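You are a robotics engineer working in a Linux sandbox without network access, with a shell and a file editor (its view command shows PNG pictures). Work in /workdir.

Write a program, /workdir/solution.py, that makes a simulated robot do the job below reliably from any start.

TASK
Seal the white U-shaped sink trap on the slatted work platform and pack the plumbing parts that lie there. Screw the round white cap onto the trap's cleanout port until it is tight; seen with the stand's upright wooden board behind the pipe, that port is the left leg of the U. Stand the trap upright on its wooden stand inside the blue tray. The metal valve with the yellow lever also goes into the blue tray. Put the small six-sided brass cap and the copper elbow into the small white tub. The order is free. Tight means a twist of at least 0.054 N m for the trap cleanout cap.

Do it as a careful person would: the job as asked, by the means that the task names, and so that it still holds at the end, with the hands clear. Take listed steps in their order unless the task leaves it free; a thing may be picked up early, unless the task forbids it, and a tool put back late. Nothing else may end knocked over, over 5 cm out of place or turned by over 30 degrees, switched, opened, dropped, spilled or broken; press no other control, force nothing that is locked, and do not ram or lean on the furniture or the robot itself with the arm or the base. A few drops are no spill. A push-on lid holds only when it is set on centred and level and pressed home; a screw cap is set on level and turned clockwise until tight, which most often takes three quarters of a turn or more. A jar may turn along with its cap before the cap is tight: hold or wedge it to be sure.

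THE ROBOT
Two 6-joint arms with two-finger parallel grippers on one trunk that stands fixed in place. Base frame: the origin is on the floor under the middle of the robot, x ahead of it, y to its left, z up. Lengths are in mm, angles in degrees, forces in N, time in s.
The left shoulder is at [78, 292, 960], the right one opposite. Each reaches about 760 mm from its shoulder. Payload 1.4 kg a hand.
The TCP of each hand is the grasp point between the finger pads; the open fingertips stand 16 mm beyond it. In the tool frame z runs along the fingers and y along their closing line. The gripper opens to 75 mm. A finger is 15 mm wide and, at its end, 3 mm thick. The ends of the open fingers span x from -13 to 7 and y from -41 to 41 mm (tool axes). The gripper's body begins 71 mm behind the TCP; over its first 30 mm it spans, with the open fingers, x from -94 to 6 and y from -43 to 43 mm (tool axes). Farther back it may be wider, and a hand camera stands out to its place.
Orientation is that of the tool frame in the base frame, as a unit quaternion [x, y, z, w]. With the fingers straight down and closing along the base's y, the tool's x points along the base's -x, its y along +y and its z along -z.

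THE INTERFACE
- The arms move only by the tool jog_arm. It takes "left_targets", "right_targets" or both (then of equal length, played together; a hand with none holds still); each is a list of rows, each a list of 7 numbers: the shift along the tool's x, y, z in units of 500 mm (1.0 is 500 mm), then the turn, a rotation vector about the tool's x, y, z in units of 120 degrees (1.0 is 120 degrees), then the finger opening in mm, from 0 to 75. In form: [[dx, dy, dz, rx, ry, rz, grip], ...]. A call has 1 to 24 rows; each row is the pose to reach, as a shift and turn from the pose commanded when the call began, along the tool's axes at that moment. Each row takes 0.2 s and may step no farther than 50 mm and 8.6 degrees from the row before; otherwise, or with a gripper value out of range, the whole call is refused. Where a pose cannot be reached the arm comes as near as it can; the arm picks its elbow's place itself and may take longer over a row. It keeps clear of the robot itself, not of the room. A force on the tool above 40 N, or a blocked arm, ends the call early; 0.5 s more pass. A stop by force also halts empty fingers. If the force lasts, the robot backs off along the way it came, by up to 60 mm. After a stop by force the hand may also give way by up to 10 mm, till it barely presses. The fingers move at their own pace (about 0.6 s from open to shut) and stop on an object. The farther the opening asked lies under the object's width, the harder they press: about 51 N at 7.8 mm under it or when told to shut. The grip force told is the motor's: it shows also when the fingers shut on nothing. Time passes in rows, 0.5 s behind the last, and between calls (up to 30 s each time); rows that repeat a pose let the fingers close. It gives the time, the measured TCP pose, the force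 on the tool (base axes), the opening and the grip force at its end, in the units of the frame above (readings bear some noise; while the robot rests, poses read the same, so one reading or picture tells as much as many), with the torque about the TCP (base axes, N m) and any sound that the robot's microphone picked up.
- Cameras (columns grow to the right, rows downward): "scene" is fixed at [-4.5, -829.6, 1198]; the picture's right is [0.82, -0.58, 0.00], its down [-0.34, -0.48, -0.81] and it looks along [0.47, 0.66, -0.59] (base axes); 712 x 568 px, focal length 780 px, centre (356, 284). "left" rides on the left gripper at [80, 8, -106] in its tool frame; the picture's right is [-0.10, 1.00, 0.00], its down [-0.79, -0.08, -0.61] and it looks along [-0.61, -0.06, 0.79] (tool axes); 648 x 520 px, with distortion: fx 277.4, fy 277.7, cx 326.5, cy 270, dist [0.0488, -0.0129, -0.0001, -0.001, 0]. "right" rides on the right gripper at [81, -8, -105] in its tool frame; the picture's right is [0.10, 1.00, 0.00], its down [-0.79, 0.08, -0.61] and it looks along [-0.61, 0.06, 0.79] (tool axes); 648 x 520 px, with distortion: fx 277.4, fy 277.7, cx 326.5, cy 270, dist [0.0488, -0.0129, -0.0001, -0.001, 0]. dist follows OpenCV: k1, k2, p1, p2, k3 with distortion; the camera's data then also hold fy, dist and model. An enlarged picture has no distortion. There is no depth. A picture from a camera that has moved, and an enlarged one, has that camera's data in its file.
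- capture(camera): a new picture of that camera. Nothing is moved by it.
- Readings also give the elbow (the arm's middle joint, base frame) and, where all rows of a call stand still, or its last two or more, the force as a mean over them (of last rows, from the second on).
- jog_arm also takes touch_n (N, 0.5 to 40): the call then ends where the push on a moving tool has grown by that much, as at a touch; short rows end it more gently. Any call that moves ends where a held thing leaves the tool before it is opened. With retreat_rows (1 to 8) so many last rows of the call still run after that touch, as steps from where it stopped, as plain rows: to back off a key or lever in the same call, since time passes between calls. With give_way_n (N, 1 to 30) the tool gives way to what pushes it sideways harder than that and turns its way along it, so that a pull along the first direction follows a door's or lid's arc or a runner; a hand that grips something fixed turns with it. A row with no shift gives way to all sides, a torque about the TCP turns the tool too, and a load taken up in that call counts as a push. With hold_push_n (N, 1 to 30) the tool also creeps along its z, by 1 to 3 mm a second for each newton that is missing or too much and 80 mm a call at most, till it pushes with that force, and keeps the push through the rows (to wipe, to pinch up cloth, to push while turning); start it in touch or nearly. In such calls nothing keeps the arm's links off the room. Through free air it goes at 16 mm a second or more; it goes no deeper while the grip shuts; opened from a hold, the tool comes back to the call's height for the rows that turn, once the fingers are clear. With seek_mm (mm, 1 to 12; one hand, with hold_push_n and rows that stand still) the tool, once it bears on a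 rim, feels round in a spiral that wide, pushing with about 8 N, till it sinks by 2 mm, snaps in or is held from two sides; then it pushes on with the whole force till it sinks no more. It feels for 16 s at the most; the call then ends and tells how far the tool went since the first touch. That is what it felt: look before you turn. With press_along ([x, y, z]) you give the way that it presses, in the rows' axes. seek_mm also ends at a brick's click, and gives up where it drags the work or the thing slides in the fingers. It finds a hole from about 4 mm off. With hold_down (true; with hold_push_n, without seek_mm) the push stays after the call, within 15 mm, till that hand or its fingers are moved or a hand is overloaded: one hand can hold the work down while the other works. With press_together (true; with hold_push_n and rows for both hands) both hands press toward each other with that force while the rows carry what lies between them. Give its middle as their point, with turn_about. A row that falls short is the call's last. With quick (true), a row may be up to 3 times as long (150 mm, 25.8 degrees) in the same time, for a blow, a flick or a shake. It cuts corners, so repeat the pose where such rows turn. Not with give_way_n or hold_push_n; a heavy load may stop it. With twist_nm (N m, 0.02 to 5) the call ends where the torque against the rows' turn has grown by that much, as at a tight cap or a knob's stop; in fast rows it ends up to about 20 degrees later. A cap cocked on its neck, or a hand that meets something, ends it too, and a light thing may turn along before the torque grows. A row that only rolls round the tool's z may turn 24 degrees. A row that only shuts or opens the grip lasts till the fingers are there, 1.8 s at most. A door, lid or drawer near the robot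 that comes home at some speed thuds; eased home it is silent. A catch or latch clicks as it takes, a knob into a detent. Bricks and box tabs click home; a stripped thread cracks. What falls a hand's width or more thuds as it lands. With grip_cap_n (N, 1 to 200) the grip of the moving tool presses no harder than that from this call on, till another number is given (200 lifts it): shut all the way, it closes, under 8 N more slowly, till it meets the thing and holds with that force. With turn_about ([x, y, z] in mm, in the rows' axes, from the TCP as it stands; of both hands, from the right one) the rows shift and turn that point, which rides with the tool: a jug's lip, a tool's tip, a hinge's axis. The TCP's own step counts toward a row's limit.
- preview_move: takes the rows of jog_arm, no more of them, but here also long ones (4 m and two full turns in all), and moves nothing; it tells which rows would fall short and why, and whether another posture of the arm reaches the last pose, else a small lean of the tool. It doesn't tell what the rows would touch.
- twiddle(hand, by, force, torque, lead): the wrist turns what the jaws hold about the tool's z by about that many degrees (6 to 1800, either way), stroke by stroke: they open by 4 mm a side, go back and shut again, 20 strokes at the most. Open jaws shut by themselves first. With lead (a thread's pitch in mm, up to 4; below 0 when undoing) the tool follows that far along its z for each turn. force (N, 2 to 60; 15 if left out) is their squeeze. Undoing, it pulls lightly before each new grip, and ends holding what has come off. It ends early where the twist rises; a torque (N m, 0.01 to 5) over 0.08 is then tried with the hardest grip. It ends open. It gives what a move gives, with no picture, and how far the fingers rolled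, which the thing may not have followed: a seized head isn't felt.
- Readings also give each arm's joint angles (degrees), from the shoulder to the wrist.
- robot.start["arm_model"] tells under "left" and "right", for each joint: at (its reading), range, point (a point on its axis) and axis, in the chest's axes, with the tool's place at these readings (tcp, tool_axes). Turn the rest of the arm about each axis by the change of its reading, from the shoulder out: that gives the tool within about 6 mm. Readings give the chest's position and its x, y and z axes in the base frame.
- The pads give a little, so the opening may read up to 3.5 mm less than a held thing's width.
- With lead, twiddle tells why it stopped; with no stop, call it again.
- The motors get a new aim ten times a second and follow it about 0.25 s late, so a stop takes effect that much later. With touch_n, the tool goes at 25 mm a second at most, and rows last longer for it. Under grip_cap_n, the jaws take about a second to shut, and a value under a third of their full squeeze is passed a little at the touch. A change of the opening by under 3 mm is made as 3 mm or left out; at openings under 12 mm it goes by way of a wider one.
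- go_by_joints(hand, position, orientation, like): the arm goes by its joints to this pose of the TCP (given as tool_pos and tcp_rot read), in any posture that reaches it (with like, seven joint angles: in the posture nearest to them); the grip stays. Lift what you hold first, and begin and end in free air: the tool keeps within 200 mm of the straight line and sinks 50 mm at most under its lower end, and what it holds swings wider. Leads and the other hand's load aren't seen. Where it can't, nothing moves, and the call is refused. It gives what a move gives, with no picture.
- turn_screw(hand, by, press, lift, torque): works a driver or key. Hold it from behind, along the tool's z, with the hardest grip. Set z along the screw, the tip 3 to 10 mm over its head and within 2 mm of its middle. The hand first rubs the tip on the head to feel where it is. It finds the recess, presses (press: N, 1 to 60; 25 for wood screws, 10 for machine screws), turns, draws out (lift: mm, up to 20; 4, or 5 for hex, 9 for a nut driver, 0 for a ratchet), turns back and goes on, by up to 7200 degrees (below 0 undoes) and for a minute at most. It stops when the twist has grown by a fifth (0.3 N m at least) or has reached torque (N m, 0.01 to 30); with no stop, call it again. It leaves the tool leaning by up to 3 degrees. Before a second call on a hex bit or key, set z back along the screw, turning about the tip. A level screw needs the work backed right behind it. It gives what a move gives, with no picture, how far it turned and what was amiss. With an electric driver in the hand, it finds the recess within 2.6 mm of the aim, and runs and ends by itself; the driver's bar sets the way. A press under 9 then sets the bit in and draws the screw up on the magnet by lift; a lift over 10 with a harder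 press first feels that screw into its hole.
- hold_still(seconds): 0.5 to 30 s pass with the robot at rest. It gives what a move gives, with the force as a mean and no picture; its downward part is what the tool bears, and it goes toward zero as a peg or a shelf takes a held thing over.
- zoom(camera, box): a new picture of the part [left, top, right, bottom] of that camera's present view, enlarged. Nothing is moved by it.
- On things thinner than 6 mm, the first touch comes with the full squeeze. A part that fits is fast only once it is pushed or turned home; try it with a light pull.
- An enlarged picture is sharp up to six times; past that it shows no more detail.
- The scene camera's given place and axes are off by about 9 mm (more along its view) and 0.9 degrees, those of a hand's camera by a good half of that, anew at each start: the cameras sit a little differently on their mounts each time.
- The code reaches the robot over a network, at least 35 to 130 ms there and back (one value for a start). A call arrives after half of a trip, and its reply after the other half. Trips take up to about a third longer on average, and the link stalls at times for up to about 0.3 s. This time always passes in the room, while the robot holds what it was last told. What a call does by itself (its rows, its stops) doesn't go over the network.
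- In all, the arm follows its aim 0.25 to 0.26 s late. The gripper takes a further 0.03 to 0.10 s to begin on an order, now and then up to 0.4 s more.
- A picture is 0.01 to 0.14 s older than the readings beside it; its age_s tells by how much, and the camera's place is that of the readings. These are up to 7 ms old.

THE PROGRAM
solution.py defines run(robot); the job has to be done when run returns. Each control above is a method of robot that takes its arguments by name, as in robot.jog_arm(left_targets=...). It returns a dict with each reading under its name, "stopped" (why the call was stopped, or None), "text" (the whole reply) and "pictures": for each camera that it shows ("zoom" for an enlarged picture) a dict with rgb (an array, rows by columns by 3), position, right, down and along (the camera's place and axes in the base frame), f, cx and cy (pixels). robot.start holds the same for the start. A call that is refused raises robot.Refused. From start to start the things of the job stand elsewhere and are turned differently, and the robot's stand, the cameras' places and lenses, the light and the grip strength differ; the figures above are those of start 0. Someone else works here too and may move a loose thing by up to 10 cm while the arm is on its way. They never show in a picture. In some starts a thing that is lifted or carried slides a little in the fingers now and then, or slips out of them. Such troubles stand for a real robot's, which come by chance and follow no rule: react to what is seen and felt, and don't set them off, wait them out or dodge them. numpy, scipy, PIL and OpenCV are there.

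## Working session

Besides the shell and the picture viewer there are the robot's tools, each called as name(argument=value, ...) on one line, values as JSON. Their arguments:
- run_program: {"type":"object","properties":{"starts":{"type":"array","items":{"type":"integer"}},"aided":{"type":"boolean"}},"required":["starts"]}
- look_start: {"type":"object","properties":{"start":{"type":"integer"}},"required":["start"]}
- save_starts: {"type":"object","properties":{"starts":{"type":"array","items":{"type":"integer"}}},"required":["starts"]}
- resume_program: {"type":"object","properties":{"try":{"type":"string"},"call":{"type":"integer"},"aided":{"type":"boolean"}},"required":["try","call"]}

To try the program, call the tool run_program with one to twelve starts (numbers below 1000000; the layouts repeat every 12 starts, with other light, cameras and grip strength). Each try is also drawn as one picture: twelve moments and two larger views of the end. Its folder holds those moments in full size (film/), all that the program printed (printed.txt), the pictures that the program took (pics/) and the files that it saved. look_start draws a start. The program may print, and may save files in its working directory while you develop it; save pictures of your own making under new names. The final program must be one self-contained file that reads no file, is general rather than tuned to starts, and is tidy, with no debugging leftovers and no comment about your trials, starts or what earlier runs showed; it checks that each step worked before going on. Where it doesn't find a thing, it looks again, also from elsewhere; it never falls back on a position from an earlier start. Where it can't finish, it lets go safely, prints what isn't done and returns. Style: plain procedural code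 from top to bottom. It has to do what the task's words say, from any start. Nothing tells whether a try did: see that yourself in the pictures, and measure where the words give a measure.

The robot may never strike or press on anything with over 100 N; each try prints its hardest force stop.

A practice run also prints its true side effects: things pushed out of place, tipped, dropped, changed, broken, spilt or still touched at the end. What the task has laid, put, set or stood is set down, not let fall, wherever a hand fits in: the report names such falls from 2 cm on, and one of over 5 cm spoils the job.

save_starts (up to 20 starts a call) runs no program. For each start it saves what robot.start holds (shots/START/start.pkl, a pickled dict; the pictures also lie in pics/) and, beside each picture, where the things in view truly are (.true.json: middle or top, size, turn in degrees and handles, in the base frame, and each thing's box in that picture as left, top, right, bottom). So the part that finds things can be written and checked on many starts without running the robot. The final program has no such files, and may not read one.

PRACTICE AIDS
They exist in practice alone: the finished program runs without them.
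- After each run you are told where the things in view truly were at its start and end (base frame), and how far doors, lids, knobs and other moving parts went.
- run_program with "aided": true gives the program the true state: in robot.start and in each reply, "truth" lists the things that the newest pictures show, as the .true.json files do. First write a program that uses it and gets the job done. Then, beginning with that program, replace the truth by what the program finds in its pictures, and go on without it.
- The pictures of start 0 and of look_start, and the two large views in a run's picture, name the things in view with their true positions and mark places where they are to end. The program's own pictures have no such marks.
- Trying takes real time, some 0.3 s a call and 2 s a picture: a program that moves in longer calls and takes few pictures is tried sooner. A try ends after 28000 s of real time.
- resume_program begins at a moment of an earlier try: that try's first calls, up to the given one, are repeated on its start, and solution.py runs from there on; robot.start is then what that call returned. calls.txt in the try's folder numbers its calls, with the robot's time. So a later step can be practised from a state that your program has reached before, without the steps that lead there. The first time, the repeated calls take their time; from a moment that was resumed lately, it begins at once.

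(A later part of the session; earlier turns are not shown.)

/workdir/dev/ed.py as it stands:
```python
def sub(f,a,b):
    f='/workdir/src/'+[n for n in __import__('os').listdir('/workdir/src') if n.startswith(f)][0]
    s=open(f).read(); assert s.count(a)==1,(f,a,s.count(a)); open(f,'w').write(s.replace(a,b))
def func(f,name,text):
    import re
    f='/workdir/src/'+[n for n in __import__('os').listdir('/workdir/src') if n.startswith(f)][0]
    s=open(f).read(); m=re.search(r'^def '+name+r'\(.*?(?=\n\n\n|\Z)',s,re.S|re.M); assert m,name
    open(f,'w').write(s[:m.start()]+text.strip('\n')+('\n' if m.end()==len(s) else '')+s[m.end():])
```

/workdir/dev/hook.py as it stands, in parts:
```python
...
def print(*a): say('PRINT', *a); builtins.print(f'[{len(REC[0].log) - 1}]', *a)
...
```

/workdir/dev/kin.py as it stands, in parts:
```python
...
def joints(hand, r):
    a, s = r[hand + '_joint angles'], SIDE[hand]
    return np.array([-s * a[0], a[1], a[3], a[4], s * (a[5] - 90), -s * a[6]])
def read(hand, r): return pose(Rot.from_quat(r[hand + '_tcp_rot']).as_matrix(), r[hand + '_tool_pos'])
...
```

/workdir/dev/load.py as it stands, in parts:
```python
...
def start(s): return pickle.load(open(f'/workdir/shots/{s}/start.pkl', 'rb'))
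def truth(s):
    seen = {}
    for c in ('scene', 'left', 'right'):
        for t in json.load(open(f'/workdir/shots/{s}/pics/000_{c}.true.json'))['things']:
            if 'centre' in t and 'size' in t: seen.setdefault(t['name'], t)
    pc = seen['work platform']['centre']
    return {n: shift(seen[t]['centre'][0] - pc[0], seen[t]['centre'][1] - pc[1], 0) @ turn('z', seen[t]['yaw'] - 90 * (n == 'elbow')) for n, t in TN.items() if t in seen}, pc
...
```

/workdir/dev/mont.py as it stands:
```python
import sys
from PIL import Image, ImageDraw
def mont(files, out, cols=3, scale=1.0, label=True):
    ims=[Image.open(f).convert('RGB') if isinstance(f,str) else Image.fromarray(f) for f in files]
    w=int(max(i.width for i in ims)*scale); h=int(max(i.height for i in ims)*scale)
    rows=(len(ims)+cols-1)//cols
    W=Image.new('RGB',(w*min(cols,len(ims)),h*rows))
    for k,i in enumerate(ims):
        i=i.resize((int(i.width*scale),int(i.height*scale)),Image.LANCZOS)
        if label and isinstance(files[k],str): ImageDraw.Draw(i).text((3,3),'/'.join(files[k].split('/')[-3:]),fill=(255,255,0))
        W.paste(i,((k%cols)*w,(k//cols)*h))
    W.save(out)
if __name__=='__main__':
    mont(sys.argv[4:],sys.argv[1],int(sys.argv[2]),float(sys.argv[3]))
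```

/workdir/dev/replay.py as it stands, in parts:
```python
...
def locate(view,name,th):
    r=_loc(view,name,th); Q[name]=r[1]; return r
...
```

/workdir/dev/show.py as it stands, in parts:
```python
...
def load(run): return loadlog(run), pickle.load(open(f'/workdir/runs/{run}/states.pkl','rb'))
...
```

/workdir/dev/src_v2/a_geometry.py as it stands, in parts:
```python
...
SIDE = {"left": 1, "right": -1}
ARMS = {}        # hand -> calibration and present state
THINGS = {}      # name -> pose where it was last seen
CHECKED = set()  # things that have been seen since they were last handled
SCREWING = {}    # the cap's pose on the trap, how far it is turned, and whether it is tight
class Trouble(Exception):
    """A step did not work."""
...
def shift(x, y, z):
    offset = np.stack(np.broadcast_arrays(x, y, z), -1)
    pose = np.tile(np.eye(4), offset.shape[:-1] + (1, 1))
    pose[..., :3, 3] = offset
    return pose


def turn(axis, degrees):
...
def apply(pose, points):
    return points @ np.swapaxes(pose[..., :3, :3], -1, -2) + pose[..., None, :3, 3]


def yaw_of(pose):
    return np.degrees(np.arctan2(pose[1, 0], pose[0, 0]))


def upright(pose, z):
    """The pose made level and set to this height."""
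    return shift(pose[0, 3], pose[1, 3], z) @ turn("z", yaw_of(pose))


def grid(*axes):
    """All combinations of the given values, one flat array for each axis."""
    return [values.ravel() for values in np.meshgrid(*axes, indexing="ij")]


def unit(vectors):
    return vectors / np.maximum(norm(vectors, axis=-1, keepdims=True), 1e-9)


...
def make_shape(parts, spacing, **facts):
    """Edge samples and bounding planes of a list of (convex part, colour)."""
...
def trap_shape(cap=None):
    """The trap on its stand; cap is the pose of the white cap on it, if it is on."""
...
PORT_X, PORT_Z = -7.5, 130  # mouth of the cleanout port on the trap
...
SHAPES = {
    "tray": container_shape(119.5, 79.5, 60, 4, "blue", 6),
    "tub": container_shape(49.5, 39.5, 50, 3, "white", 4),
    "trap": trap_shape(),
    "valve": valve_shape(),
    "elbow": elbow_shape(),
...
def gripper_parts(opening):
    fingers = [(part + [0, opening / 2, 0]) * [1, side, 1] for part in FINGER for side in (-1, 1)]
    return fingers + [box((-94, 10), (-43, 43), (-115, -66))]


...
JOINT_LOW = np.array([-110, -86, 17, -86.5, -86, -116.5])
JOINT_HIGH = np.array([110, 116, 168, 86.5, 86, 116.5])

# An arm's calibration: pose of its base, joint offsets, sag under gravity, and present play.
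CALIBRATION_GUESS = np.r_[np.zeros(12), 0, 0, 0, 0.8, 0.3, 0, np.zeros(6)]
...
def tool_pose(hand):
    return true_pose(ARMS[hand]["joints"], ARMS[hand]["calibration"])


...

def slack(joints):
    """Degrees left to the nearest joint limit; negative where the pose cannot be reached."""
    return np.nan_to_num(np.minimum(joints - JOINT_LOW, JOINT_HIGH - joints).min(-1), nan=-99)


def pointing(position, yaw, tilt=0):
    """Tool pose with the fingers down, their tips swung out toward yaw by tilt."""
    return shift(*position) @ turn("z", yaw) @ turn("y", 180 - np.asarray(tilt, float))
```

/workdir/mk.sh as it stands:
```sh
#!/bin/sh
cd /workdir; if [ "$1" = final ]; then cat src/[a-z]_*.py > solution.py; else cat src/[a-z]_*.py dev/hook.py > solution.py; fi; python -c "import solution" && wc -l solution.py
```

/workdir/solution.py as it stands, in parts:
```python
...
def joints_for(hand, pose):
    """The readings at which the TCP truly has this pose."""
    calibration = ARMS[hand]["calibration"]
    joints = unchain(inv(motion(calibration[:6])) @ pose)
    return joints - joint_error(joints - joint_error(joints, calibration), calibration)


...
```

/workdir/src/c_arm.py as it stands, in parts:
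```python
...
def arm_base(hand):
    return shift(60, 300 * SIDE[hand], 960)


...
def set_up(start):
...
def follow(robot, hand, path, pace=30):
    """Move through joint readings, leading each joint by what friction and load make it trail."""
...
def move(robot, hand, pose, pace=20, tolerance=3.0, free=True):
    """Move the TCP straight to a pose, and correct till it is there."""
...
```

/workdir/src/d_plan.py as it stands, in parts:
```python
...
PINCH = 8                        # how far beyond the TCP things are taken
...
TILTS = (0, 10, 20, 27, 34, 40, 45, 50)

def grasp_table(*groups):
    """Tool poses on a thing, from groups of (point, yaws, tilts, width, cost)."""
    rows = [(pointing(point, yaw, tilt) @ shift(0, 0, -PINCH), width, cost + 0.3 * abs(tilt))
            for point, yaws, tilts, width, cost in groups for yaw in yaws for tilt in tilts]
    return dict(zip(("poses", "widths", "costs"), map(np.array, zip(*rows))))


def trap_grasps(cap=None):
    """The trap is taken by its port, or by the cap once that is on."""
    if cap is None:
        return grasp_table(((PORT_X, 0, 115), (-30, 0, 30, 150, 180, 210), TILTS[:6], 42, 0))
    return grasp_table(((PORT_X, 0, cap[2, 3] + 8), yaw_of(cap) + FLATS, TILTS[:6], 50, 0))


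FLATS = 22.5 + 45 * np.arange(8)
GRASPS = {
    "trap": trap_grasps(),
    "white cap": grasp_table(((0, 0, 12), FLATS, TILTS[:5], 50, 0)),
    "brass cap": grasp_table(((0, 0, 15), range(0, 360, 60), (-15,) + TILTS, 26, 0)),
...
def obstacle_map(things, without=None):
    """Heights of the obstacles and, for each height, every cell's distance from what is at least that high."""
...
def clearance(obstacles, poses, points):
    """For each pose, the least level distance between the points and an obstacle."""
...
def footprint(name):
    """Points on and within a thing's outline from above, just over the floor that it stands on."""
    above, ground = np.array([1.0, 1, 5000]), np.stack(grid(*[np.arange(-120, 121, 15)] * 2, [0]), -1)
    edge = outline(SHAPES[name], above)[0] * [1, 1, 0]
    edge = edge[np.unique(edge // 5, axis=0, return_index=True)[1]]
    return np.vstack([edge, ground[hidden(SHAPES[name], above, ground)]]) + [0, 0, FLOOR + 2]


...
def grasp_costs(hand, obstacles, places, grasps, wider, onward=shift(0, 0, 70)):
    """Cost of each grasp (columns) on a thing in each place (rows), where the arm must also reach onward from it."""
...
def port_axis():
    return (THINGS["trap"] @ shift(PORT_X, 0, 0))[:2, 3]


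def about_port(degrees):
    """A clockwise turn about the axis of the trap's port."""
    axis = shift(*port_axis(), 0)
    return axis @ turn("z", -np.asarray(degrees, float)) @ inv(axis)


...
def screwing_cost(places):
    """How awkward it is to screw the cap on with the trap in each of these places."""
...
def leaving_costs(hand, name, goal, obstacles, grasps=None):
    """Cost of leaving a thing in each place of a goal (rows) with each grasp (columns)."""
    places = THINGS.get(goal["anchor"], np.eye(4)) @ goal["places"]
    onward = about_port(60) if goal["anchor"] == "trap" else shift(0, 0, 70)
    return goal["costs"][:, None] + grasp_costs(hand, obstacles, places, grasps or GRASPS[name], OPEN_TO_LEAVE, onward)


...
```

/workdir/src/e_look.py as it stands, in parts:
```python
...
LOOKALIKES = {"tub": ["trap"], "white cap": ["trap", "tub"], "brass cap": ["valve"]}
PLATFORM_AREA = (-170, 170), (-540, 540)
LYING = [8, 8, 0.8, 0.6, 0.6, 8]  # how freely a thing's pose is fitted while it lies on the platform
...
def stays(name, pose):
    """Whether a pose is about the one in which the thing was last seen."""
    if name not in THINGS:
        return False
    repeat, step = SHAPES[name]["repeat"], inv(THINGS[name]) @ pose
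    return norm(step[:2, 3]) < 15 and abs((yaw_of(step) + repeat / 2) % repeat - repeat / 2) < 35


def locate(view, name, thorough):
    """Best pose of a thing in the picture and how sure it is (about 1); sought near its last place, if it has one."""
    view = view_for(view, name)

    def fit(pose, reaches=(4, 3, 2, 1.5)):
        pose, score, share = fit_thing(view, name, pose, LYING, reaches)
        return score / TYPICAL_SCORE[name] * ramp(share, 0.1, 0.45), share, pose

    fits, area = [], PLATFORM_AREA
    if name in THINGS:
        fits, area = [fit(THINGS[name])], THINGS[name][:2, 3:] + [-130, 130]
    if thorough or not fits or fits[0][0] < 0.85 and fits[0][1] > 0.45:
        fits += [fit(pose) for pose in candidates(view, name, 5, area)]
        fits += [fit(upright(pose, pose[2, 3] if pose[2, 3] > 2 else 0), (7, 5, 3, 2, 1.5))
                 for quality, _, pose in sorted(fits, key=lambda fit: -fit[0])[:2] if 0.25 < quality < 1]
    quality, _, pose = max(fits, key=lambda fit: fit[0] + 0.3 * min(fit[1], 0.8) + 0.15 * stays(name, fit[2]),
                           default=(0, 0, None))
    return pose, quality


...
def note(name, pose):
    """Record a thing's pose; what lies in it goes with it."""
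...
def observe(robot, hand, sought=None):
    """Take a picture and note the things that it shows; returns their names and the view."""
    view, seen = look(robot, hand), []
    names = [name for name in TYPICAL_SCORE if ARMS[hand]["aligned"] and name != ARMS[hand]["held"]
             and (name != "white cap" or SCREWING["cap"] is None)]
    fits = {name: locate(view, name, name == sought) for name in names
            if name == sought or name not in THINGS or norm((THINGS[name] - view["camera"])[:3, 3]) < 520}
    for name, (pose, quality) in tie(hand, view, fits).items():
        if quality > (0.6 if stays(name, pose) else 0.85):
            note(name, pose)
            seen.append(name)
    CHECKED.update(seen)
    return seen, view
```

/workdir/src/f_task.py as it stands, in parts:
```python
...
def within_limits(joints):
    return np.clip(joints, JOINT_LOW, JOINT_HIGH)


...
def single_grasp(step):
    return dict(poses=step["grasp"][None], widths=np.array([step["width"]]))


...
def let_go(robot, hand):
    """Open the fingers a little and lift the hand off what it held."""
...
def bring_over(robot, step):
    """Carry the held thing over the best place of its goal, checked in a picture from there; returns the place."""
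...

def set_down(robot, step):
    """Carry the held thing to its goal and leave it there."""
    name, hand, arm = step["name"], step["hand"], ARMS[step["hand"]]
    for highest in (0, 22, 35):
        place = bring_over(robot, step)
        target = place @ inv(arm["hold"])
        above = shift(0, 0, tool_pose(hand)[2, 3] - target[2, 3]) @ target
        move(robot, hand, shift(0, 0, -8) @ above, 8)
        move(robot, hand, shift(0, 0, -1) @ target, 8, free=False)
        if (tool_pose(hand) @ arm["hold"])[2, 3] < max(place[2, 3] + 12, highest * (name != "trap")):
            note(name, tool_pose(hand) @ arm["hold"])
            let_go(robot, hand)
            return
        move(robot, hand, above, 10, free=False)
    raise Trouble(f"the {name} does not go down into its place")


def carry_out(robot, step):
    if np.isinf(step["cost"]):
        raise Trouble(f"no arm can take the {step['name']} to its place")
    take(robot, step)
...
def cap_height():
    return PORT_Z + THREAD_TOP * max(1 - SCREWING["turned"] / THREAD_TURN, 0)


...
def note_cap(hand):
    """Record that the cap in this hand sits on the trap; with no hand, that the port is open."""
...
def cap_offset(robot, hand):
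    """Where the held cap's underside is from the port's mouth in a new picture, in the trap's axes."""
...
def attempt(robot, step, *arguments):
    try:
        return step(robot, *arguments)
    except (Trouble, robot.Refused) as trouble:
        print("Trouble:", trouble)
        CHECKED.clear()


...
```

```bash
cd /workdir; cp -r src dev/src_v3; python - <<'E'
exec(open('dev/ed.py').read())
func('a','slack','''
def slack(joints):
    """Degrees left to the nearest joint limit, or to the trunk; negative where the pose cannot be reached."""
    yaw, shoulder, elbow = np.moveaxis(np.radians(joints[..., :3]), -1, 0)
    ahead = np.cos(yaw) * (20 + 264 * np.sin(shoulder) + 245 * np.sin(shoulder + elbow) - 60 * np.cos(shoulder + elbow))
    limits = np.minimum(joints - JOINT_LOW, JOINT_HIGH - joints).min(-1)
    return np.nan_to_num(np.minimum(limits, (ahead - TRUNK) / 2), nan=-99)
''')
sub('a','''JOINT_HIGH = np.array([110, 116, 168, 86.5, 86, 116.5])
''','''JOINT_HIGH = np.array([110, 116, 168, 86.5, 86, 116.5])
TRUNK = 158  # the forearm's end has to stay this far ahead of the arm's base
''')
sub('a','CHECKED = set()  # things that have been seen since they were last handled','CHECKED = set()  # things whose pose a later picture has borne out')
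sub('e','''        if quality > (0.6 if stays(name, pose) else 0.85):
            note(name, pose)
            seen.append(name)
    CHECKED.update(seen)
    return seen, view''','''        if quality > SURE and not stays(name, pose):
            CHECKED.discard(name)
            pose, quality = locate(view, name, True)  # anew, apart from the larger things just noted
        if quality > (LIKELY if stays(name, pose) else SURE):
            if stays(name, pose):
                CHECKED.add(name)
            note(name, pose)
            seen.append(name)
    return seen, view''')
sub('e','''PLATFORM_AREA =''','''LIKELY, SURE = 0.6, 0.85  # how good a match has to be in a thing's last place, and in a new one
PLATFORM_AREA =''')
sub('e','fits[0][0] < 0.85 and','fits[0][0] < SURE and')
func('f','set_down','''
def set_down(robot, step):
    """Carry the held thing to its goal and leave it there; a small part that sticks is let go within its container."""
    name, hand, goal, arm = step["name"], step["hand"], step["goal"], ARMS[step["hand"]]
    for highest in (0, 22, 35) if goal["anchor"] and name != "trap" else (0, 0, 0):
        place = bring_over(robot, step)
        target = place @ inv(arm["hold"])
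        above = shift(0, 0, tool_pose(hand)[2, 3] - target[2, 3]) @ target
        move(robot, hand, shift(0, 0, -8) @ above, 8)
        for height in (14, -1) if goal["anchor"] else (-1,):
            move(robot, hand, shift(0, 0, height) @ target, 8, free=False)
        if (tool_pose(hand) @ arm["hold"])[2, 3] < max(place[2, 3] + 12, highest):
            note(name, tool_pose(hand) @ arm["hold"])
            let_go(robot, hand)
            return
        move(robot, hand, above, 10, free=False)
        if goal["anchor"] is None:
            goal["costs"][norm(goal["places"][:, :2, 3] - place[:2, 3], axis=1) < 80] += 200
    raise Trouble(f"the {name} does not go down into its place")
''')
sub('f','except (Trouble, robot.Refused) as trouble','except (Trouble, ValueError, robot.Refused) as trouble')
E
./mk.sh; cat dev/p1.py; cat dev/replay.py; cat dev/rep.py | head -40; cat dev/load.py
```

```text
1659 solution.py
exec(open('/workdir/dev/load.py').read())
def tilt_of(G): return round(np.degrees(np.arccos(np.clip(-G[2, 2], -1, 1))))
def do(step, t0):
    n, h, goal = step['name'], step['hand'], step['goal']
    if not np.isfinite(step['cost']): print('   ', n, 'IMPOSSIBLE'); return False
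    ob = obstacle_map(THINGS, n); one = dict(poses=step['grasp'][None], widths=np.array([step['width']]))
    c = leaving_costs(h, n, goal, ob, one)[:, 0]; P = THINGS.get(goal['anchor'], np.eye(4)) @ goal['places'][c.argmin()]
    a, b = THINGS[n] @ step['grasp'], P @ step['grasp']
    ja, jb = joints_for(h, a), joints_for(h, b)
    print(f"    {n:9} {h[0]} c{step['cost']:.0f} w{step['width']} t{tilt_of(a)} -> {goal['anchor']} {goal['places'][c.argmin()][:3, 3].round().astype(int)} y{yaw_of(goal['places'][c.argmin()]):.0f} elb {ja[2]:.0f},{jb[2]:.0f} sl {slack(ja):.0f},{slack(jb):.0f} gap",
          *[int(x[0]) for x in (clearance(ob, a[None], hand_points(step['width'] + 18)), clearance(ob, b[None], hand_points(step['width'] + 10)), clearance(ob, P[None], footprint(n)))], f'{time.time() - t0:.1f}s')
    THINGS[n] = P; return True
for s in map(int, sys.argv[1:]):
    set_up(start(s)); tr, pc = truth(s); THINGS.update(tr); print('layout', s)
    SHAPES['trap'] = trap_shape(); GRASPS['trap'] = trap_grasps()
    for h in SIDE: ARMS[h]['calibration'][:3] = arm_base(h)[:3, 3] - [pc[0], pc[1], 500]
    for _ in range(4):
        t0 = time.time(); todo = [n for n in ('elbow', 'brass cap') if not is_packed(n)]
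        if not todo or not do(min((plan_step(n, home_places(n, *set(todo) - {n})) for n in todo), key=lambda s: s['cost']), t0): break
    for _ in range(3):
        t0 = time.time()
        if is_packed('valve') or not do(plan_step('valve', home_places('valve', 'trap')), t0): break
    t0 = time.time(); now = screwing_cost(THINGS['trap'][None])[0]; st = plan_step('trap', working_places()); print(f"    screwing here {now:.0f}")
    if now > st['cost'] + RELAY_COST: do(st, t0)
    t0 = time.time(); st = plan_step('white cap', port_places()); do(st, t0)
    if st['goal']['anchor'] is None: do(plan_step('white cap', port_places()), t0)
    del THINGS['white cap']; cap = shift(PORT_X, 0, PORT_Z) @ turn('z', 10); SHAPES['trap'] = trap_shape(cap); GRASPS['trap'] = trap_grasps(cap)
    for _ in range(2):
        t0 = time.time()
        if is_packed('trap') or not do(plan_step('trap', home_places('trap')), t0): break
# sequential replay of a run's pictures through the present observe; reports errors against the truth
exec(open('/workdir/dev/show.py').read().split("if __name__")[0])
import re
Q={}
_loc=locate
def locate(view,name,th):
    r=_loc(view,name,th); Q[name]=r[1]; return r
def seq(run,last=10**9):
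    log,states=load(run); pc=truth(int(run.split('start')[1])%12)[1]
    sought={int(m[1]):m[2].strip().replace('NOT-ALIGNED','').strip() or None for m in re.finditer(r'\[(\d+) \d+s\] look \w \(.*?\) (.*?)\|',open(f'/workdir/runs/{run}/notes.txt').read())}
    set_up(log[0][2]); SCREWING.update(cap=None,turned=0,tight=False); SHAPES['trap']=trap_shape(); rob=R(); held={}
    for i in sorted(states):
        if i>last: break
        A,T,S=states[i][:3]; rob.r=log[i][2]; hand=log[i][1]['camera']; tp=tposes(rob.r,pc)
        for h in SIDE:
            was=ARMS[h]['held']
            ARMS[h].update({k:A[h][k] for k in ('joints','opening','held','hold') if k in A[h]})
            if was and was!=ARMS[h]['held'] and was in T and was in THINGS:
                ref=[n for n in ('tray','tub','trap') if n!=was and n in T and n in THINGS]; ref=min(ref,key=lambda n:norm((T[n]-T[was])[:2,3]))
                THINGS[was]=shift(0,(THINGS[ref]-T[ref])[1,3],0)@T[was]
        if S['cap'] is not None: THINGS.pop('white cap',None)
        if S['cap'] is not SCREWING['cap']: SHAPES['trap']=trap_shape(S['cap'])
        SCREWING.update(S); Q.clear()
        if i not in sought: look(rob,hand); continue
        seen,view=observe(rob,hand,sought[i])
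        yield i,hand,sought[i],seen,view,tp
if __name__=='__main__':
    for run in sys.argv[1:]:
        out=[]; g=[]
        for i,hand,so,seen,view,tp in seq(run,260):
            e={n:(THINGS[n]-tp[n])[:2,3] for n in seen if n in tp}
            if e:
                near=min(e,key=lambda n:norm(THINGS[n][:3,3]-view['camera'][:3,3])); g.append(f"{i}{hand[0]}:{e[near][1]:.0f}")
                m=np.median([v[1] for v in e.values()])
                out+=[f'{i} BAD {n} {v} q={Q[n]:.2f}' for n,v in e.items() if abs(v[0])>6 or abs(v[1]-m)>8]
            if so: out.append(f'{i} MISSED {so} {Q[so]:.2f}' if so not in seen else f'{i} {so[:5]} {Q[so]:.2f}' if Q[so]<0.85 else '')
        print(run,' '.join(g)); print(' | '.join(o for o in out if o))
exec(open('/workdir/dev/load.py').read())
def loadlog(run):
    log = pickle.load(open(f'/workdir/runs/{run}/log.pkl', 'rb'))
    for name, kw, r in log:
        if isinstance(r, dict):
            for p in (r.get('pictures') or {}).values():
                if p['rgb'].ndim < 3: p['rgb'] = cv2.imdecode(p['rgb'], 1)
    return log
def tposes(r, pc):
    out = {}
    for t in r.get('truth') or []:
        for n, tn in TN.items():
            if t['name'] == tn and 'centre' in t:
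                out[n] = shift(t['centre'][0] - pc[0], t['centre'][1] - pc[1], t['foot_top_z'][0] - 500) @ turn('z', t['yaw'] - 90 * (n == 'elbow'))
    return out
def yaw_of(T): return np.degrees(np.arctan2(T[1, 0], T[0, 0]))
def replay(run):
    log = loadlog(run); pc = truth(int(run.split('start')[1]) % 12)[1]
    set_up(log[0][2])
    class R:
        def capture(s, camera): return s.r
    rob = R()
    for i, (name, kw, r) in enumerate(log[1:], 1):
        if not isinstance(r, dict): continue
        if name == 'capture':
            rob.r = r
            yield i, kw['camera'], (lambda: look(rob, kw['camera'])), tposes(r, pc)
        elif name != 'zoom': read_arms(r)
import glob, pickle, json, sys, time
for f in sorted(glob.glob('/workdir/src/[a-z]_*.py')): exec(compile(open(f).read(), f, 'exec'))
np.set_printoptions(precision=2, suppress=True, linewidth=200)
TN = {'tray': 'parts tray', 'tub': 'small white tub', 'trap': 'sink trap', 'valve': 'ball valve', 'elbow': 'copper elbow', 'white cap': 'trap cleanout cap', 'brass cap': 'brass test cap'}
def start(s): return pickle.load(open(f'/workdir/shots/{s}/start.pkl', 'rb'))
def truth(s):
    seen = {}
    for c in ('scene', 'left', 'right'):
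        for t in json.load(open(f'/workdir/shots/{s}/pics/000_{c}.true.json'))['things']:
            if 'centre' in t and 'size' in t: seen.setdefault(t['name'], t)
    pc = seen['work platform']['centre']
    return {n: shift(seen[t]['centre'][0] - pc[0], seen[t]['centre'][1] - pc[1], 0) @ turn('z', seen[t]['yaw'] - 90 * (n == 'elbow')) for n, t in TN.items() if t in seen}, pc
def rgbof(view): return np.clip(np.exp(view['tone']) - 4, 0, 255).astype(np.uint8)
def overlay(view, things, s=1.0, slats=False, mask=True):
    im = rgbof(view).astype(np.float32)
    if mask: im[..., 0] += 40 * (view['clear'] < 0.5)
    im = cv2.resize(np.clip(im, 0, 255).astype(np.uint8), None, fx=s, fy=s, interpolation=cv2.INTER_CUBIC)
    L = [(inv(view['camera']) @ T, outline(SHAPES[n], (inv(T) @ view['camera'])[:3, 3])[0], (255, 0, 0)) for n, T in things]
    if slats: L += [(inv(view['camera']), slat_edges(view['camera'][0,3])[0], (0, 255, 0))]
    for T, P, col in L:
        for u, v in (project(view, T, P) + .5) * s - .5:
            if abs(u) < 5000 and abs(v) < 5000: cv2.circle(im, (int(u * 16), int(v * 16)), 8, col, -1, cv2.LINE_AA, 4)
    return im
sys.path.insert(0, '/workdir/dev')
from mont import mont
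```

```bash
cd /workdir; cat > dev/p2.py <<'E'
# offline planner on random layouts: p2.py first last [v]
exec(open('/workdir/dev/load.py').read())
LAY=[truth(s) for s in range(12)]
REACH={'valve':635,'tray':580,'tub':570,'trap':560,'elbow':560,'brass cap':560,'white cap':500}
def layout(seed):
    rng=np.random.default_rng(seed); pc=np.array([rng.choice([453,503,553]),rng.choice([-1,-51,-101])]); th={}
    for n in ('tray','trap','tub','valve','white cap','elbow','brass cap'):
        for _ in range(999):
            tr,q=LAY[rng.integers(12)]
            if n not in tr: continue
            p=tr[n][:2,3]+q[:2]+rng.uniform(-50,50,2); P=shift(*(p-pc),0)@turn('z',rng.uniform(-180,180)); f=apply(P,footprint(n))
            if abs(f[:,0]).max()>166 or abs(f[:,1]).max()>495 or norm([p[0]-78,abs(p[1])-292])>REACH[n] or p[0]<300: continue
            if not th or clearance(obstacle_map(th),P[None],footprint(n))[0]>(25 if n!='tray' else 0): th[n]=P; break
        else: return layout(seed+100000)
    return th,pc
def tilt_of(G): return round(np.degrees(np.arccos(np.clip(-G[2,2],-1,1))))
OUT=[]
def check(*a): pass
def carry_out(robot,step):
    n,h,goal=step['name'],step['hand'],step['goal']
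    if np.isinf(step['cost']): OUT.append(f'{n} IMPOSSIBLE'); raise Trouble()
    c=leaving_costs(h,n,goal,obstacle_map(THINGS,n),single_grasp(step))[:,0]; pl=goal['places'][c.argmin()]
    OUT.append(f"{n[:5]}:{h[0]}{step['cost']:.0f}t{tilt_of(step['grasp'])}"+('>' if goal['anchor'] is None else f"f{pl[2,3]-3:.0f}" if goal['anchor']!='trap' and pl[2,3]>3 else ''))
    THINGS[n]=THINGS.get(goal['anchor'],np.eye(4))@pl
    if goal['anchor']=='trap':
        OUT.append(f"screw{screwing_cost(THINGS['trap'][None])[0]:.0f}")
        del THINGS[n]; cap=shift(PORT_X,0,PORT_Z)@turn('z',10); SHAPES['trap']=trap_shape(cap); GRASPS['trap']=trap_grasps(cap); SCREWING.update(cap=cap,tight=True)
    elif pl[2,3]>3: THINGS[n]=upright(THINGS[n],3)
def prepare(seed):
    set_up(S0); note_cap(None); th,pc=layout(seed) if seed>=12 else (LAY[seed][0],LAY[seed][1][:2]); THINGS.update(th)
    for h in SIDE: ARMS[h]['calibration'][:3]=arm_base(h)[:3,3]-[pc[0],pc[1],500]
    return th,pc
S0=start(0)
if __name__=='__main__':
  for seed in (range(int(sys.argv[1]),int(sys.argv[2])) if sys.argv[1]!='l' else map(int,sys.argv[2:])):
    th,pc=prepare(seed); OUT.clear(); t0=time.time(); small='elbow','brass cap'; bad=False
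    for job in ((pack_step,small,small),(pack_step,['valve'],['trap']),(seal_step,),(pack_step,['trap'],['valve'])):
        try:
            if not any(job[0](None,*job[1:]) for _ in range(6)): OUT.append('LOOP'); bad=True
        except Trouble: bad=True
    print(seed,'BAD' if bad else '',*OUT,f'{time.time()-t0:.0f}s',flush=True)
    if bad: print('    ',{n:(*(P[:2,3]+pc).round().astype(int).tolist(),round(yaw_of(P))) for n,P in th.items()},pc)
E
export OMP_NUM_THREADS=1 OPENBLAS_NUM_THREADS=1; (timeout 560 python dev/p2.py 0 40 > /tmp/a.txt 2>&1 &) ; timeout 560 python dev/p2.py 40 80 > /tmp/b.txt 2>&1; cat /tmp/a.txt /tmp/b.txt
```

```text
0  elbow:l217t34f16 brass:l97t40f8 valve:l137t27> valve:r66t40 white:r7t20 screw117 trap:r22t20 26s
1  elbow:l185t40 brass:l90t40f8 valve:r132t40 trap:r34t20> white:r8t20 screw118 trap:r62t27 19s
2  brass:l232t20f16 elbow:l90t40f8 valve:l136t20> valve:r68t0 trap:l40t40> white:l2t0 screw115 trap:l77t0> trap:r17t0 31s
3  elbow:l173t20 brass:l70t10f8 valve:l167t27> valve:r89t34 white:l9t20 screw118 trap:r23t27 30s
4  brass:l256t20> brass:l187t10 elbow:l98t20f8 valve:l152t45> valve:r57t40 trap:r9t0> white:r7t20 screw116 trap:r13t0 37s
5  elbow:l265t45f8 brass:l163t40f16 valve:r90t45 trap:r38t40> white:r14t0 screw118 trap:r18t0 20s
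6  elbow:l194t45f8 brass:l92t40f8 valve:l164t45> valve:r60t0 white:r10t20 screw142 trap:r21t20 33s
7  elbow:l312t0> elbow:l249t40f8 brass:l103t40f8 valve:l468t60> valve:r129t27f16 white:r49t10 screw117 trap:r28t40 38s
8  elbow:l175t34 brass:l92t10f8 valve:l150t45> valve:r65t40 trap:r12t0> white:r11t27 screw116 trap:r20t0 36s
9  brass:l144t10 elbow:l75t10 valve:r90t34 trap:r19t20> white:r5t10 screw115 trap:r15t0 25s
10  elbow:l164t0 brass:l87t10f8 valve:r140t45f16 white:r4t10 screw163 trap:r20t0 24s
11  elbow:l136t0 brass:l72t10f8 valve:l136t15> valve:r63t40 white:r4t0 screw115 trap:r15t0 36s
12  elbow:l207t45f8 brass:l95t20f8 valve:l148t45> valve:r59t40 white:l5t10 screw127 trap:r15t0 34s
13  elbow:l176t34 brass:l98t40f8 valve:l426t60> valve:r74t10 trap:r23t27> white:r10t20 screw117 trap:r24t34 33s
14  brass:l239t0f16 elbow:l87t40f8 valve:r77t20 trap:r31t27> white:l1t0 screw121 trap:r24t27 23s
15  elbow:l224t20f8 brass:l103t40f16 valve:l144t20> valve:r77t45 trap:r14t0> white:l79t20> white:l13t34 screw117 trap:r26t20 34s
16  elbow:l172t10 brass:l93t0f16 valve:l384t50> valve:r57t34 white:r9t0 screw127 trap:r16t0 34s
17 BAD elbow:l216t10 brass:l127t0f16 valve IMPOSSIBLE trap:r48t27> white:l9t27 screw124 trap:r200t27 25s
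40  elbow:l193t34 brass:l104t40f8 valve:r160t50f8 white:l7t20 screw115 trap:r15t0 19s
41  brass:l254t27> elbow:l165t0 brass:l102t34f8 valve:l399t40> valve:r73t40 trap:r77t40> white:l12t20 screw119 trap:r63t34 37s
42  elbow:l146t10 brass:l78t10f8 valve:r132t34 trap:r9t0> white:r9t27 screw116 trap:r16t0 22s
43  elbow:l233t27f8 brass:l116t34f8 valve:l135t40> valve:r58t40 white:l36t34 screw126 trap:r17t0 29s
44  brass:l296t27f16 elbow:l101t40f8 valve:r96t40 trap:r18t20> white:r11t34 screw117 trap:r27t27 20s
45  brass:l270t50f8 elbow:l86t27f8 valve:l197t45> valve:r92t10 trap:r16t20> white:r11t34 screw116 trap:r33t34 30s
46  elbow:l225t0 brass:l142t45f16 valve:l389t40> valve:r58t40 white:r3t0 screw124 trap:r18t0 35s
47  elbow:l188t27 brass:l106t10f16 valve:l130t34> valve:r57t40 white:l10t27 screw126 trap:r15t0 34s
48  elbow:l168t0f8 brass:l72t10f8 valve:r93t40 white:l82t34> white:r7t10 screw152 trap:r16t0 24s
49  elbow:l147t0f8 brass:l50t10 valve:l120t10> valve:r55t40 white:r8t20 screw118 trap:r15t0 34s
50  elbow:l293t34f16 brass:l107t50f16 valve:l199t45> valve:r102t40 trap:r11t0> white:l10t27 screw121 trap:r17t0 36s
51  elbow:l279t40 brass:l198t10> brass:l110t40f8 valve:l154t50> valve:r59t34 white:l9t0 screw116 trap:r15t0 36s
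52  elbow:l216t34f16 brass:l99t40f8 valve:r90t50 trap:r19t20> white:r7t20 screw115 trap:r36t34 21s
53  elbow:l201t45f8 brass:l92t40f8 valve:l177t45> valve:r81t34 trap:r20t20> white:l11t34 screw119 trap:r26t0 33s
54  brass:l214t0> elbow:l148t10 brass:l74t10f8 valve:l126t27> valve:r56t40 trap:r15t0> white:r0t0 screw118 trap:r13t0 43s
55  brass:l218t40f8 elbow:l85t0f8 valve:l200t27> valve:r93t34 trap:r18t20> white:l22t34 screw116 trap:r20t20 37s
56  elbow:l160t0 brass:l98t34f8 valve:l173t50> valve:r72t40 white:l8t20 screw115 trap:r15t0 34s
```

```bash
cd /workdir; cat > dev/reach.py <<'E'
exec(open('/workdir/dev/load.py').read())
set_up(start(0)); note_cap(None)
for h in SIDE: ARMS[h]['calibration'][:3]=arm_base(h)[:3,3]-[553,-51,500]
ob=obstacle_map({})
for name,(tx,ty) in (('valve',(663,61)),('elbow',(600,200)),('brass cap',(600,200)),('trap',(600,106)),('white cap',(500,0))):
    u=unit(np.array([tx-78,ty-292.])); ds=np.arange(480,721,5); out=[]
    for yaw in range(0,min(SHAPES[name]['repeat'],360),15):
        pl=shift(*((np.array([78,292])+ds[:,None]*u-[553,-51]).T),0)@turn('z',yaw+np.degrees(np.arctan2(u[1],u[0])))
        c=grasp_costs('left',ob,pl,GRASPS[name],OPEN_TO_TAKE)+GRASPS[name]['costs']
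        ok=np.isfinite(c).any(1); easy=(c<200).any(1)
        out.append(f"{yaw}:{ds[easy].max(initial=0)}/{ds[ok].max(initial=0)}")
    print(name,*out)
for s in range(12):
    tr,pc=truth(s); print(s,*[f"{n[:5]} {min(norm(P[:2,3]+pc[:2]-[78,292*k]) for k in (1,-1)):.0f}" for n,P in tr.items()])
E
python dev/reach.py
```

```text
valve 0:645/645 15:635/635 30:620/620 45:585/585 60:540/610 75:495/630 90:480/645 105:495/645 120:540/630 135:585/610 150:620/620 165:640/640 180:645/645 195:635/635 210:620/620 225:585/610 240:540/630 255:495/645 270:480/645 285:495/630 300:540/610 315:585/585 330:620/620 345:640/640
elbow 0:625/625 15:625/625 30:610/610 45:585/585 60:570/570 75:585/585 90:590/590 105:590/590 120:585/585 135:565/565 150:585/585 165:590/590 180:590/590 195:585/585 210:570/570 225:585/585 240:610/610 255:625/625 270:625/625 285:615/615 300:595/595 315:570/570 330:600/600 345:620/620
brass cap 0:610/610 15:605/605 30:590/590 45:605/605
trap 0:630/630 15:625/625 30:630/630 45:625/625 60:610/610 75:590/590 90:560/560 105:585/585 120:605/605 135:615/615 150:620/620 165:615/615 180:615/615 195:615/615 210:620/620 225:615/615 240:605/605 255:585/585 270:560/560 285:590/590 300:610/610 315:625/625 330:630/630 345:625/625
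white cap 0:560/560 15:570/570 30:570/570
0 tray 513 tub 559 trap 417 valve 514 elbow 328 white 431 brass 286
1 tray 506 tub 518 trap 498 valve 544 elbow 396 white 431 brass 406
2 tray 401 tub 517 trap 565 valve 476 elbow 371 white 402 brass 475
3 tray 482 tub 487 trap 419 valve 524 elbow 292 white 402 brass 364
4 tray 347 tub 485 trap 462 valve 608 elbow 375 white 431 brass 482
5 tray 396 tub 541 trap 549 valve 485 elbow 324 white 431 brass 349
6 tray 453 tub 448 trap 458 valve 614 elbow 299 white 431 brass 476
7 tray 568 tub 553 trap 410 valve 629 elbow 421 white 477 brass 482
8 tray 485 tub 477 trap 483 valve 539 elbow 375 white 402 brass 300
9 tray 381 tub 420 trap 510 valve 454 elbow 348 white 437 brass 411
10 tray 460 tub 335 trap 472 valve 525 elbow 349 white 399 brass 246
11 tray 403 tub 268 trap 354 valve 491 elbow 271 white 392 brass 282
```

```bash
cd /workdir; cat > dev/selfgap.py <<'E'
exec(open('/workdir/dev/load.py').read())
def gap(name,G,w,skip=()):
    pts=apply(G,make_shape([(p,'b') for p in gripper_parts(w)],1.5)['points'])
    return min((pts@pl[:,:3].T+pl[:,3]).max(1).min() for k,pl in enumerate(SHAPES[name]['planes']) if k not in skip), pts[:,2].min()
print('trap: gap to all but the port')
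for yaw in (0,30,45,60,75,120,135,150):
    print(yaw,*[f"{gap('trap',pointing((PORT_X,0,115),yaw,t)@shift(0,0,-PINCH),60,(2,3,4))[0]:.0f}" for t in (0,20,34,45)],'| z118',*[f"{gap('trap',pointing((PORT_X,0,119),yaw,t)@shift(0,0,-PINCH),60,(2,3,4))[0]:.0f}" for t in (0,20,34,45)])
print('valve')
for pt,yaws,w in (((0,0,19),(0,180),53),((17,0,50),(90,),68)):
  for yaw in yaws:
    for lean in (0,-12,12,-20,20):
        print(pt,yaw,lean,*["%.0f/%.0f"%gap('valve',pointing(pt,yaw,t)@turn('x',lean)@shift(0,0,-PINCH),w) for t in (20,34,45,55)])
E
python dev/selfgap.py
```

```text
trap: gap to all but the port
0 18 21 21 21 | z118 19 25 25 25
30 6 11 15 17 | z118 8 12 16 17
45 2 5 8 9 | z118 3 6 8 9
60 -2 0 2 3 | z118 -0 1 2 3
75 -1 -1 -0 0 | z118 -1 -0 0 0
120 4 2 -0 -2 | z118 4 3 1 0
135 11 7 4 2 | z118 11 8 6 4
150 20 13 9 6 | z118 20 14 11 8
valve
(0, 0, 19) 0 0 10/9 10/9 10/9 10/9
(0, 0, 19) 0 -12 9/4 9/4 9/5 7/6
(0, 0, 19) 0 12 9/4 9/4 9/5 7/6
(0, 0, 19) 0 -20 8/1 8/1 7/2 5/4
(0, 0, 19) 0 20 8/1 8/1 7/2 5/4
(0, 0, 19) 180 0 10/9 10/9 10/9 10/9
(0, 0, 19) 180 -12 8/4 7/4 8/5 7/6
(0, 0, 19) 180 12 8/4 7/4 8/5 7/6
(0, 0, 19) 180 -20 4/1 2/1 2/2 5/4
(0, 0, 19) 180 20 4/1 2/1 2/2 5/4
(17, 0, 50) 90 0 7/40 6/40 6/40 7/40
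(17, 0, 50) 90 -12 6/34 6/34 6/35 7/36
(17, 0, 50) 90 12 1/34 2/34 4/35 6/36
(17, 0, 50) 90 -20 4/29 4/30 4/32 6/33
(17, 0, 50) 90 20 -2/29 -1/30 2/32 5/33
```

```bash
cd /workdir; python - <<'E'
exec(open('dev/ed.py').read())
func('d','grasp_table','''
def grasp_table(*groups):
    """Tool poses on a thing, from groups of (point, yaws, tilts, sideways leans, width, cost)."""
    rows = [(pointing(point, yaw, tilt) @ turn("x", lean) @ shift(0, 0, -PINCH), width,
             cost + 0.3 * abs(tilt) + 10 * abs(lean))
            for point, yaws, tilts, leans, width, cost in groups for yaw, tilt, lean in zip(*grid(yaws, tilts, leans))]
    return dict(zip(("poses", "widths", "costs"), map(np.array, zip(*rows))))
''')
func('d','trap_grasps','''
def trap_grasps(cap=None):
    """The trap is taken by its port, or by the cap once that is on."""
    if cap is None:
        return grasp_table(((PORT_X, 0, 115), (-30, 0, 30, 150, 180, 210), TILTS[:6], 0, 42, 0),
                           ((PORT_X, 0, 118), (-50, 50, 135, 225), (30, 40, 50), 0, 42, 150))
    return grasp_table(((PORT_X, 0, cap[2, 3] + 8), yaw_of(cap) + FLATS, TILTS[:6], 0, 50, 0))
''')
s=open('src/d_plan.py').read()
a=s.index('    "white cap": grasp_table'); b=s.index('}\n',a)
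s=s[:a]+'''    "white cap": grasp_table(((0, 0, 12), FLATS, TILTS[:5], 0, 50, 0)),
    "brass cap": grasp_table(((0, 0, 15), range(0, 360, 60), (-15,) + TILTS, 0, 26, 0)),
    "elbow": grasp_table(((-17, 11.2, 14), (0, 180), TILTS, 0, 25, 0), ((11.2, -17, 14), (90, 270), TILTS, 0, 25, 0)),
    "valve": grasp_table(((0, 0, 17), (0, 180), (-15,) + TILTS, 0, 35, 0),
                         ((0, 0, 19), (0, 180), (40, 50), (-13, 13), 35, 0),
                         ((-33, 0, 17), (0, 180), TILTS, 0, 27, 15), ((33, 0, 17), (0, 180), TILTS, 0, 27, 15),
                         ((17, 0, 50), (90, 270), (10, 25, 40, 50, 60), 0, 50, 250),
                         ((17, 0, 50), (90, 270), (50, 60), (-16, 16), 50, 250)),
'''+s[b:]
open('src/d_plan.py','w').write(s)
E
python dev/reach.py | head -5
```

```text
valve 0:645/645 15:635/635 30:620/620 45:600/615 60:580/635 75:550/640 90:515/645 105:550/645 120:580/650 135:600/645 150:620/625 165:640/640 180:645/645 195:635/635 210:620/625 225:600/645 240:580/650 255:550/645 270:515/645 285:550/640 300:580/635 315:600/615 330:620/620 345:640/640
elbow 0:625/625 15:625/625 30:610/610 45:585/585 60:570/570 75:585/585 90:590/590 105:590/590 120:585/585 135:565/565 150:585/585 165:590/590 180:590/590 195:585/585 210:570/570 225:585/585 240:610/610 255:625/625 270:625/625 285:615/615 300:595/595 315:570/570 330:600/600 345:620/620
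brass cap 0:610/610 15:605/605 30:590/590 45:605/605
trap 0:630/630 15:635/635 30:650/650 45:660/660 60:655/655 75:640/640 90:615/615 105:630/635 120:645/645 135:645/650 150:640/640 165:625/625 180:615/615 195:625/625 210:640/640 225:645/650 240:645/645 255:630/635 270:615/615 285:640/640 300:655/655 315:660/660 330:650/650 345:635/635
white cap 0:560/560 15:570/570 30:570/570
```

```bash
cd /workdir; python - <<'E'
exec(open('dev/ed.py').read())
sub('d','(50, 60), (-16, 16), 50, 250)','(50, 60), (-24, -14, 14, 24), 50, 250)')
E
python dev/reach.py | head -1; grep -n "offset\|LET GO white\|TAKE trap" runs/018_start44/notes.txt | tail -9 | cut -c1-170
export OMP_NUM_THREADS=1 OPENBLAS_NUM_THREADS=1; nohup python dev/p2.py 17 200 > /tmp/p2a.txt 2>&1 &
```

```text
valve 0:645/645 15:635/635 30:620/620 45:600/630 60:580/635 75:550/640 90:515/645 105:550/645 120:580/655 135:600/655 150:620/640 165:640/640 180:645/645 195:635/635 210:620/640 225:600/655 240:580/655 255:550/645 270:515/645 285:550/640 300:580/635 315:600/625 330:620/620 345:640/640
80:[182 425s] LET GO white cap (-50,-95,132;64) 48.9
81:[185 431s] TAKE trap right w 50 tilt 0 cost 0 -> None
85:[197 458s]    offset [ 2.3 -1.1 -0.3] turned 384 trap (-51,-86,0;89) hold [-1.   0.  16.4]
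87:[199 463s]    offset [ 1.2 -3.  -0.8] turned 444 trap (-51,-86,0;89) hold [-1.5  0.4 16.4]
89:[201 466s]    offset [ 1.1 -2.8 -1. ] turned 505 trap (-51,-87,0;89) hold [-1.1  1.  16.4]
91:[203 469s]    offset [ 1.  -2.9 -1.1] turned 525 trap (-53,-89,0;85) hold [-0.8  1.4 16.4]
93:[205 472s]    offset [ 1.2 -1.7 -1.4] turned 540 trap (-55,-90,0;66) hold [-0.2  1.2 16.5]
94:[205 472s] LET GO white cap (-56,-97,129;-115) 48.9
95:[208 478s] TAKE trap right w 50 tilt 0 cost 16 -> tray
```

```bash
cd /workdir; cat > dev/exp.py <<'E'
# exp.py run call body.py -> solution.py that restores the state at that capture and runs body
import sys,pickle,base64,glob
run,call,body=sys.argv[1:4]
st=pickle.load(open(f'/workdir/runs/{run}/states.pkl','rb'))[int(call)]
src=''.join(open(f).read() for f in sorted(glob.glob('/workdir/src/[a-z]_*.py')))
src+=f'''

import pickle, base64
def restore(robot):
    A,T,S,C=pickle.loads(base64.b64decode({base64.b64encode(pickle.dumps(st))!r}))
    ARMS.update(A); THINGS.update(T); SCREWING.update(S); CHECKED.update(C)
    SHAPES['trap']=trap_shape(S['cap']); GRASPS['trap']=trap_grasps(S['cap'])
'''+open(body).read()+open('/workdir/dev/hook.py').read()
open('/workdir/solution.py','w').write(src)
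E
cat > /tmp/body.py <<'E'
def tr(r):
    T={t['name']:t for t in r.get('truth') or [] if 'centre' in t}
    c,t=T['trap cleanout cap'],T['sink trap']
    return f"cap {c['yaw']} z{c['centre'][2]} trap {t['yaw']} {t['centre']} rel {(c['yaw']-t['yaw'])%360} Tz {r['right_wrist_torque'][2]} Fz {r['right_ft_force'][2]}"
def run(robot):
    restore(robot); hand='right'; arm=ARMS[hand]
    yaw=yaw_of(tool_pose(hand)@arm['hold'])
    def on(): return shift(*port_axis(),cap_height())@turn('z',yaw)@inv(arm['hold'])
    for load,angle in ((2,-15),(2,-15),(0,-15),(0,15),(0,15),(0,-15),(0,-15),(-3,-15),(-3,15),(-7,15),(-7,-15),(-7,-15),(-12,15),(-12,-15),(-12,-15)):
        arm['load']=load
        follow(robot,hand,[arm['joints']])
        r=follow(robot,hand,within_limits(joints_for(hand,about_port(np.linspace(0,angle,5))@on()))); yaw-=angle
        print(load,angle,tr(r)); cap_offset(robot,hand)
E
python dev/exp.py 018_start44 205 /tmp/body.py
```

```text
(no output)
```

resume_program(try="018_start44", call=205, aided=true)

```text
start 44: the program ran to its end; ended at 531 s after 45 calls; force stops 0; side effects: slip nut is still touched; picture: runs/022_start44/film.png
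truly, at the start (base frame, mm): sink trap middle [501.0, -59.0, 565.0], turned -76.0 degrees; parts tray top [556.0, -377.0, 503.0], turned 115.0 degrees; brass test cap middle [362.0, 195.0, 510.0], turned -170.0 degrees; small white tub middle [555.0, 302.0, 525.0], turned -110.0 degrees; copper elbow middle [444.0, 212.0, 512.0], turned -148.0 degrees; ball valve middle [583.0, 105.0, 522.0], turned 32.0 degrees; parts tray middle [556.0, -377.0, 530.0], turned 115.0 degrees; trap cleanout cap middle [420.0, 80.0, 509.0], turned 0.0 degrees; ball valve lever middle [596.0, 113.0, 548.0], turned to 0.0 degrees (shut 90.0, open 0.0); work platform middle [503.0, -1.0, 460.0], turned 90.0 degrees
truly, at the end (base frame, mm): sink trap middle [390.0, -115.0, 565.0], turned 102.0 degrees; parts tray top [556.0, -377.0, 503.0], turned 115.0 degrees; brass test cap middle [509.0, 287.0, 514.0], turned -119.0 degrees; small white tub middle [527.0, 305.0, 525.0], turned -121.0 degrees; copper elbow middle [534.0, 323.0, 516.0], turned -103.0 degrees; ball valve middle [590.0, -442.0, 526.0], turned 9.0 degrees; parts tray middle [556.0, -377.0, 530.0], turned 115.0 degrees; trap cleanout cap middle [391.0, -123.0, 640.0], turned -41.0 degrees; work platform middle [503.0, -1.0, 460.0], turned 90.0 degrees; ball valve lever middle [605.0, -439.0, 552.0], turned to 0.0 degrees (shut 90.0, open 0.0)
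truly, parts that move: ball valve lever turns from 90 (shut) to 0 (open) degrees: 0 at the start, 0 to 0 on the way, 0 at the end; work platform far legs turns from 0 (shut) to 104 (open) degrees: -0 at the start, -0 to -0 on the way, -0 at the end; inner pantry tall right door turns from 0 (shut) to 95 (open) degrees: 0 at the start, 0 to 0 on the way, 0 at the end; work platform near legs turns from 0 (shut) to 104 (open) degrees: -0 at the start, -0 to -0 on the way, -0 at the end; outer pantry tall right door turns from 0 (shut) to 95 (open) degrees: 0 at the start, 0 to 0 on the way, 0 at the end
[2] 2 -15 cap -101.0 z639.0 trap 77.0 [449.0, -104.0, 565.0] rel 182.0 Tz -0.09 Fz 0.0
[5] 2 -15 cap -85.0 z639.0 trap 91.0 [444.0, -105.0, 565.0] rel 184.0 Tz -0.04 Fz -0.5
[8] 0 -15 cap -70.0 z639.0 trap 102.0 [441.0, -107.0, 565.0] rel 188.0 Tz -0.13 Fz 0.4
[11] 0 15 cap -84.0 z639.0 trap 90.0 [438.0, -105.0, 565.0] rel 186.0 Tz 0.06 Fz -0.8
[14] 0 15 cap -99.0 z640.0 trap 75.0 [433.0, -105.0, 565.0] rel 186.0 Tz 0.16 Fz -0.5
[17] 0 -15 cap -86.0 z639.0 trap 87.0 [429.0, -109.0, 565.0] rel 187.0 Tz -0.07 Fz 1.5
[20] 0 -15 cap -71.0 z639.0 trap 98.0 [427.0, -110.0, 565.0] rel 191.0 Tz -0.07 Fz 2.7
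[23] -3 -15 cap -55.0 z640.0 trap 103.0 [424.0, -111.0, 565.0] rel 202.0 Tz -0.06 Fz 2.6
[26] -3 15 cap -69.0 z640.0 trap 97.0 [418.0, -112.0, 565.0] rel 194.0 Tz 0.14 Fz -0.9
[29] -7 15 cap -85.0 z639.0 trap 91.0 [413.0, -116.0, 565.0] rel 184.0 Tz 0.11 Fz 3.5
[32] -7 -15 cap -70.0 z640.0 trap 98.0 [404.0, -114.0, 565.0] rel 192.0 Tz -0.11 Fz 7.6
[35] -7 -15 cap -55.0 z640.0 trap 104.0 [395.0, -112.0, 565.0] rel 201.0 Tz -0.13 Fz 7.7
[38] -12 15 cap -70.0 z640.0 trap 100.0 [393.0, -116.0, 565.0] rel 190.0 Tz 0.05 Fz 6.6
[41] -12 -15 cap -56.0 z640.0 trap 102.0 [390.0, -115.0, 565.0] rel 202.0 Tz -0.17 Fz 12.1
[44] -12 -15 cap -41.0 z640.0 trap 102.0 [390.0, -115.0, 565.0] rel 217.0 Tz -0.13 Fz 11.8
turned 540 tight False real 242 cpu 12
```

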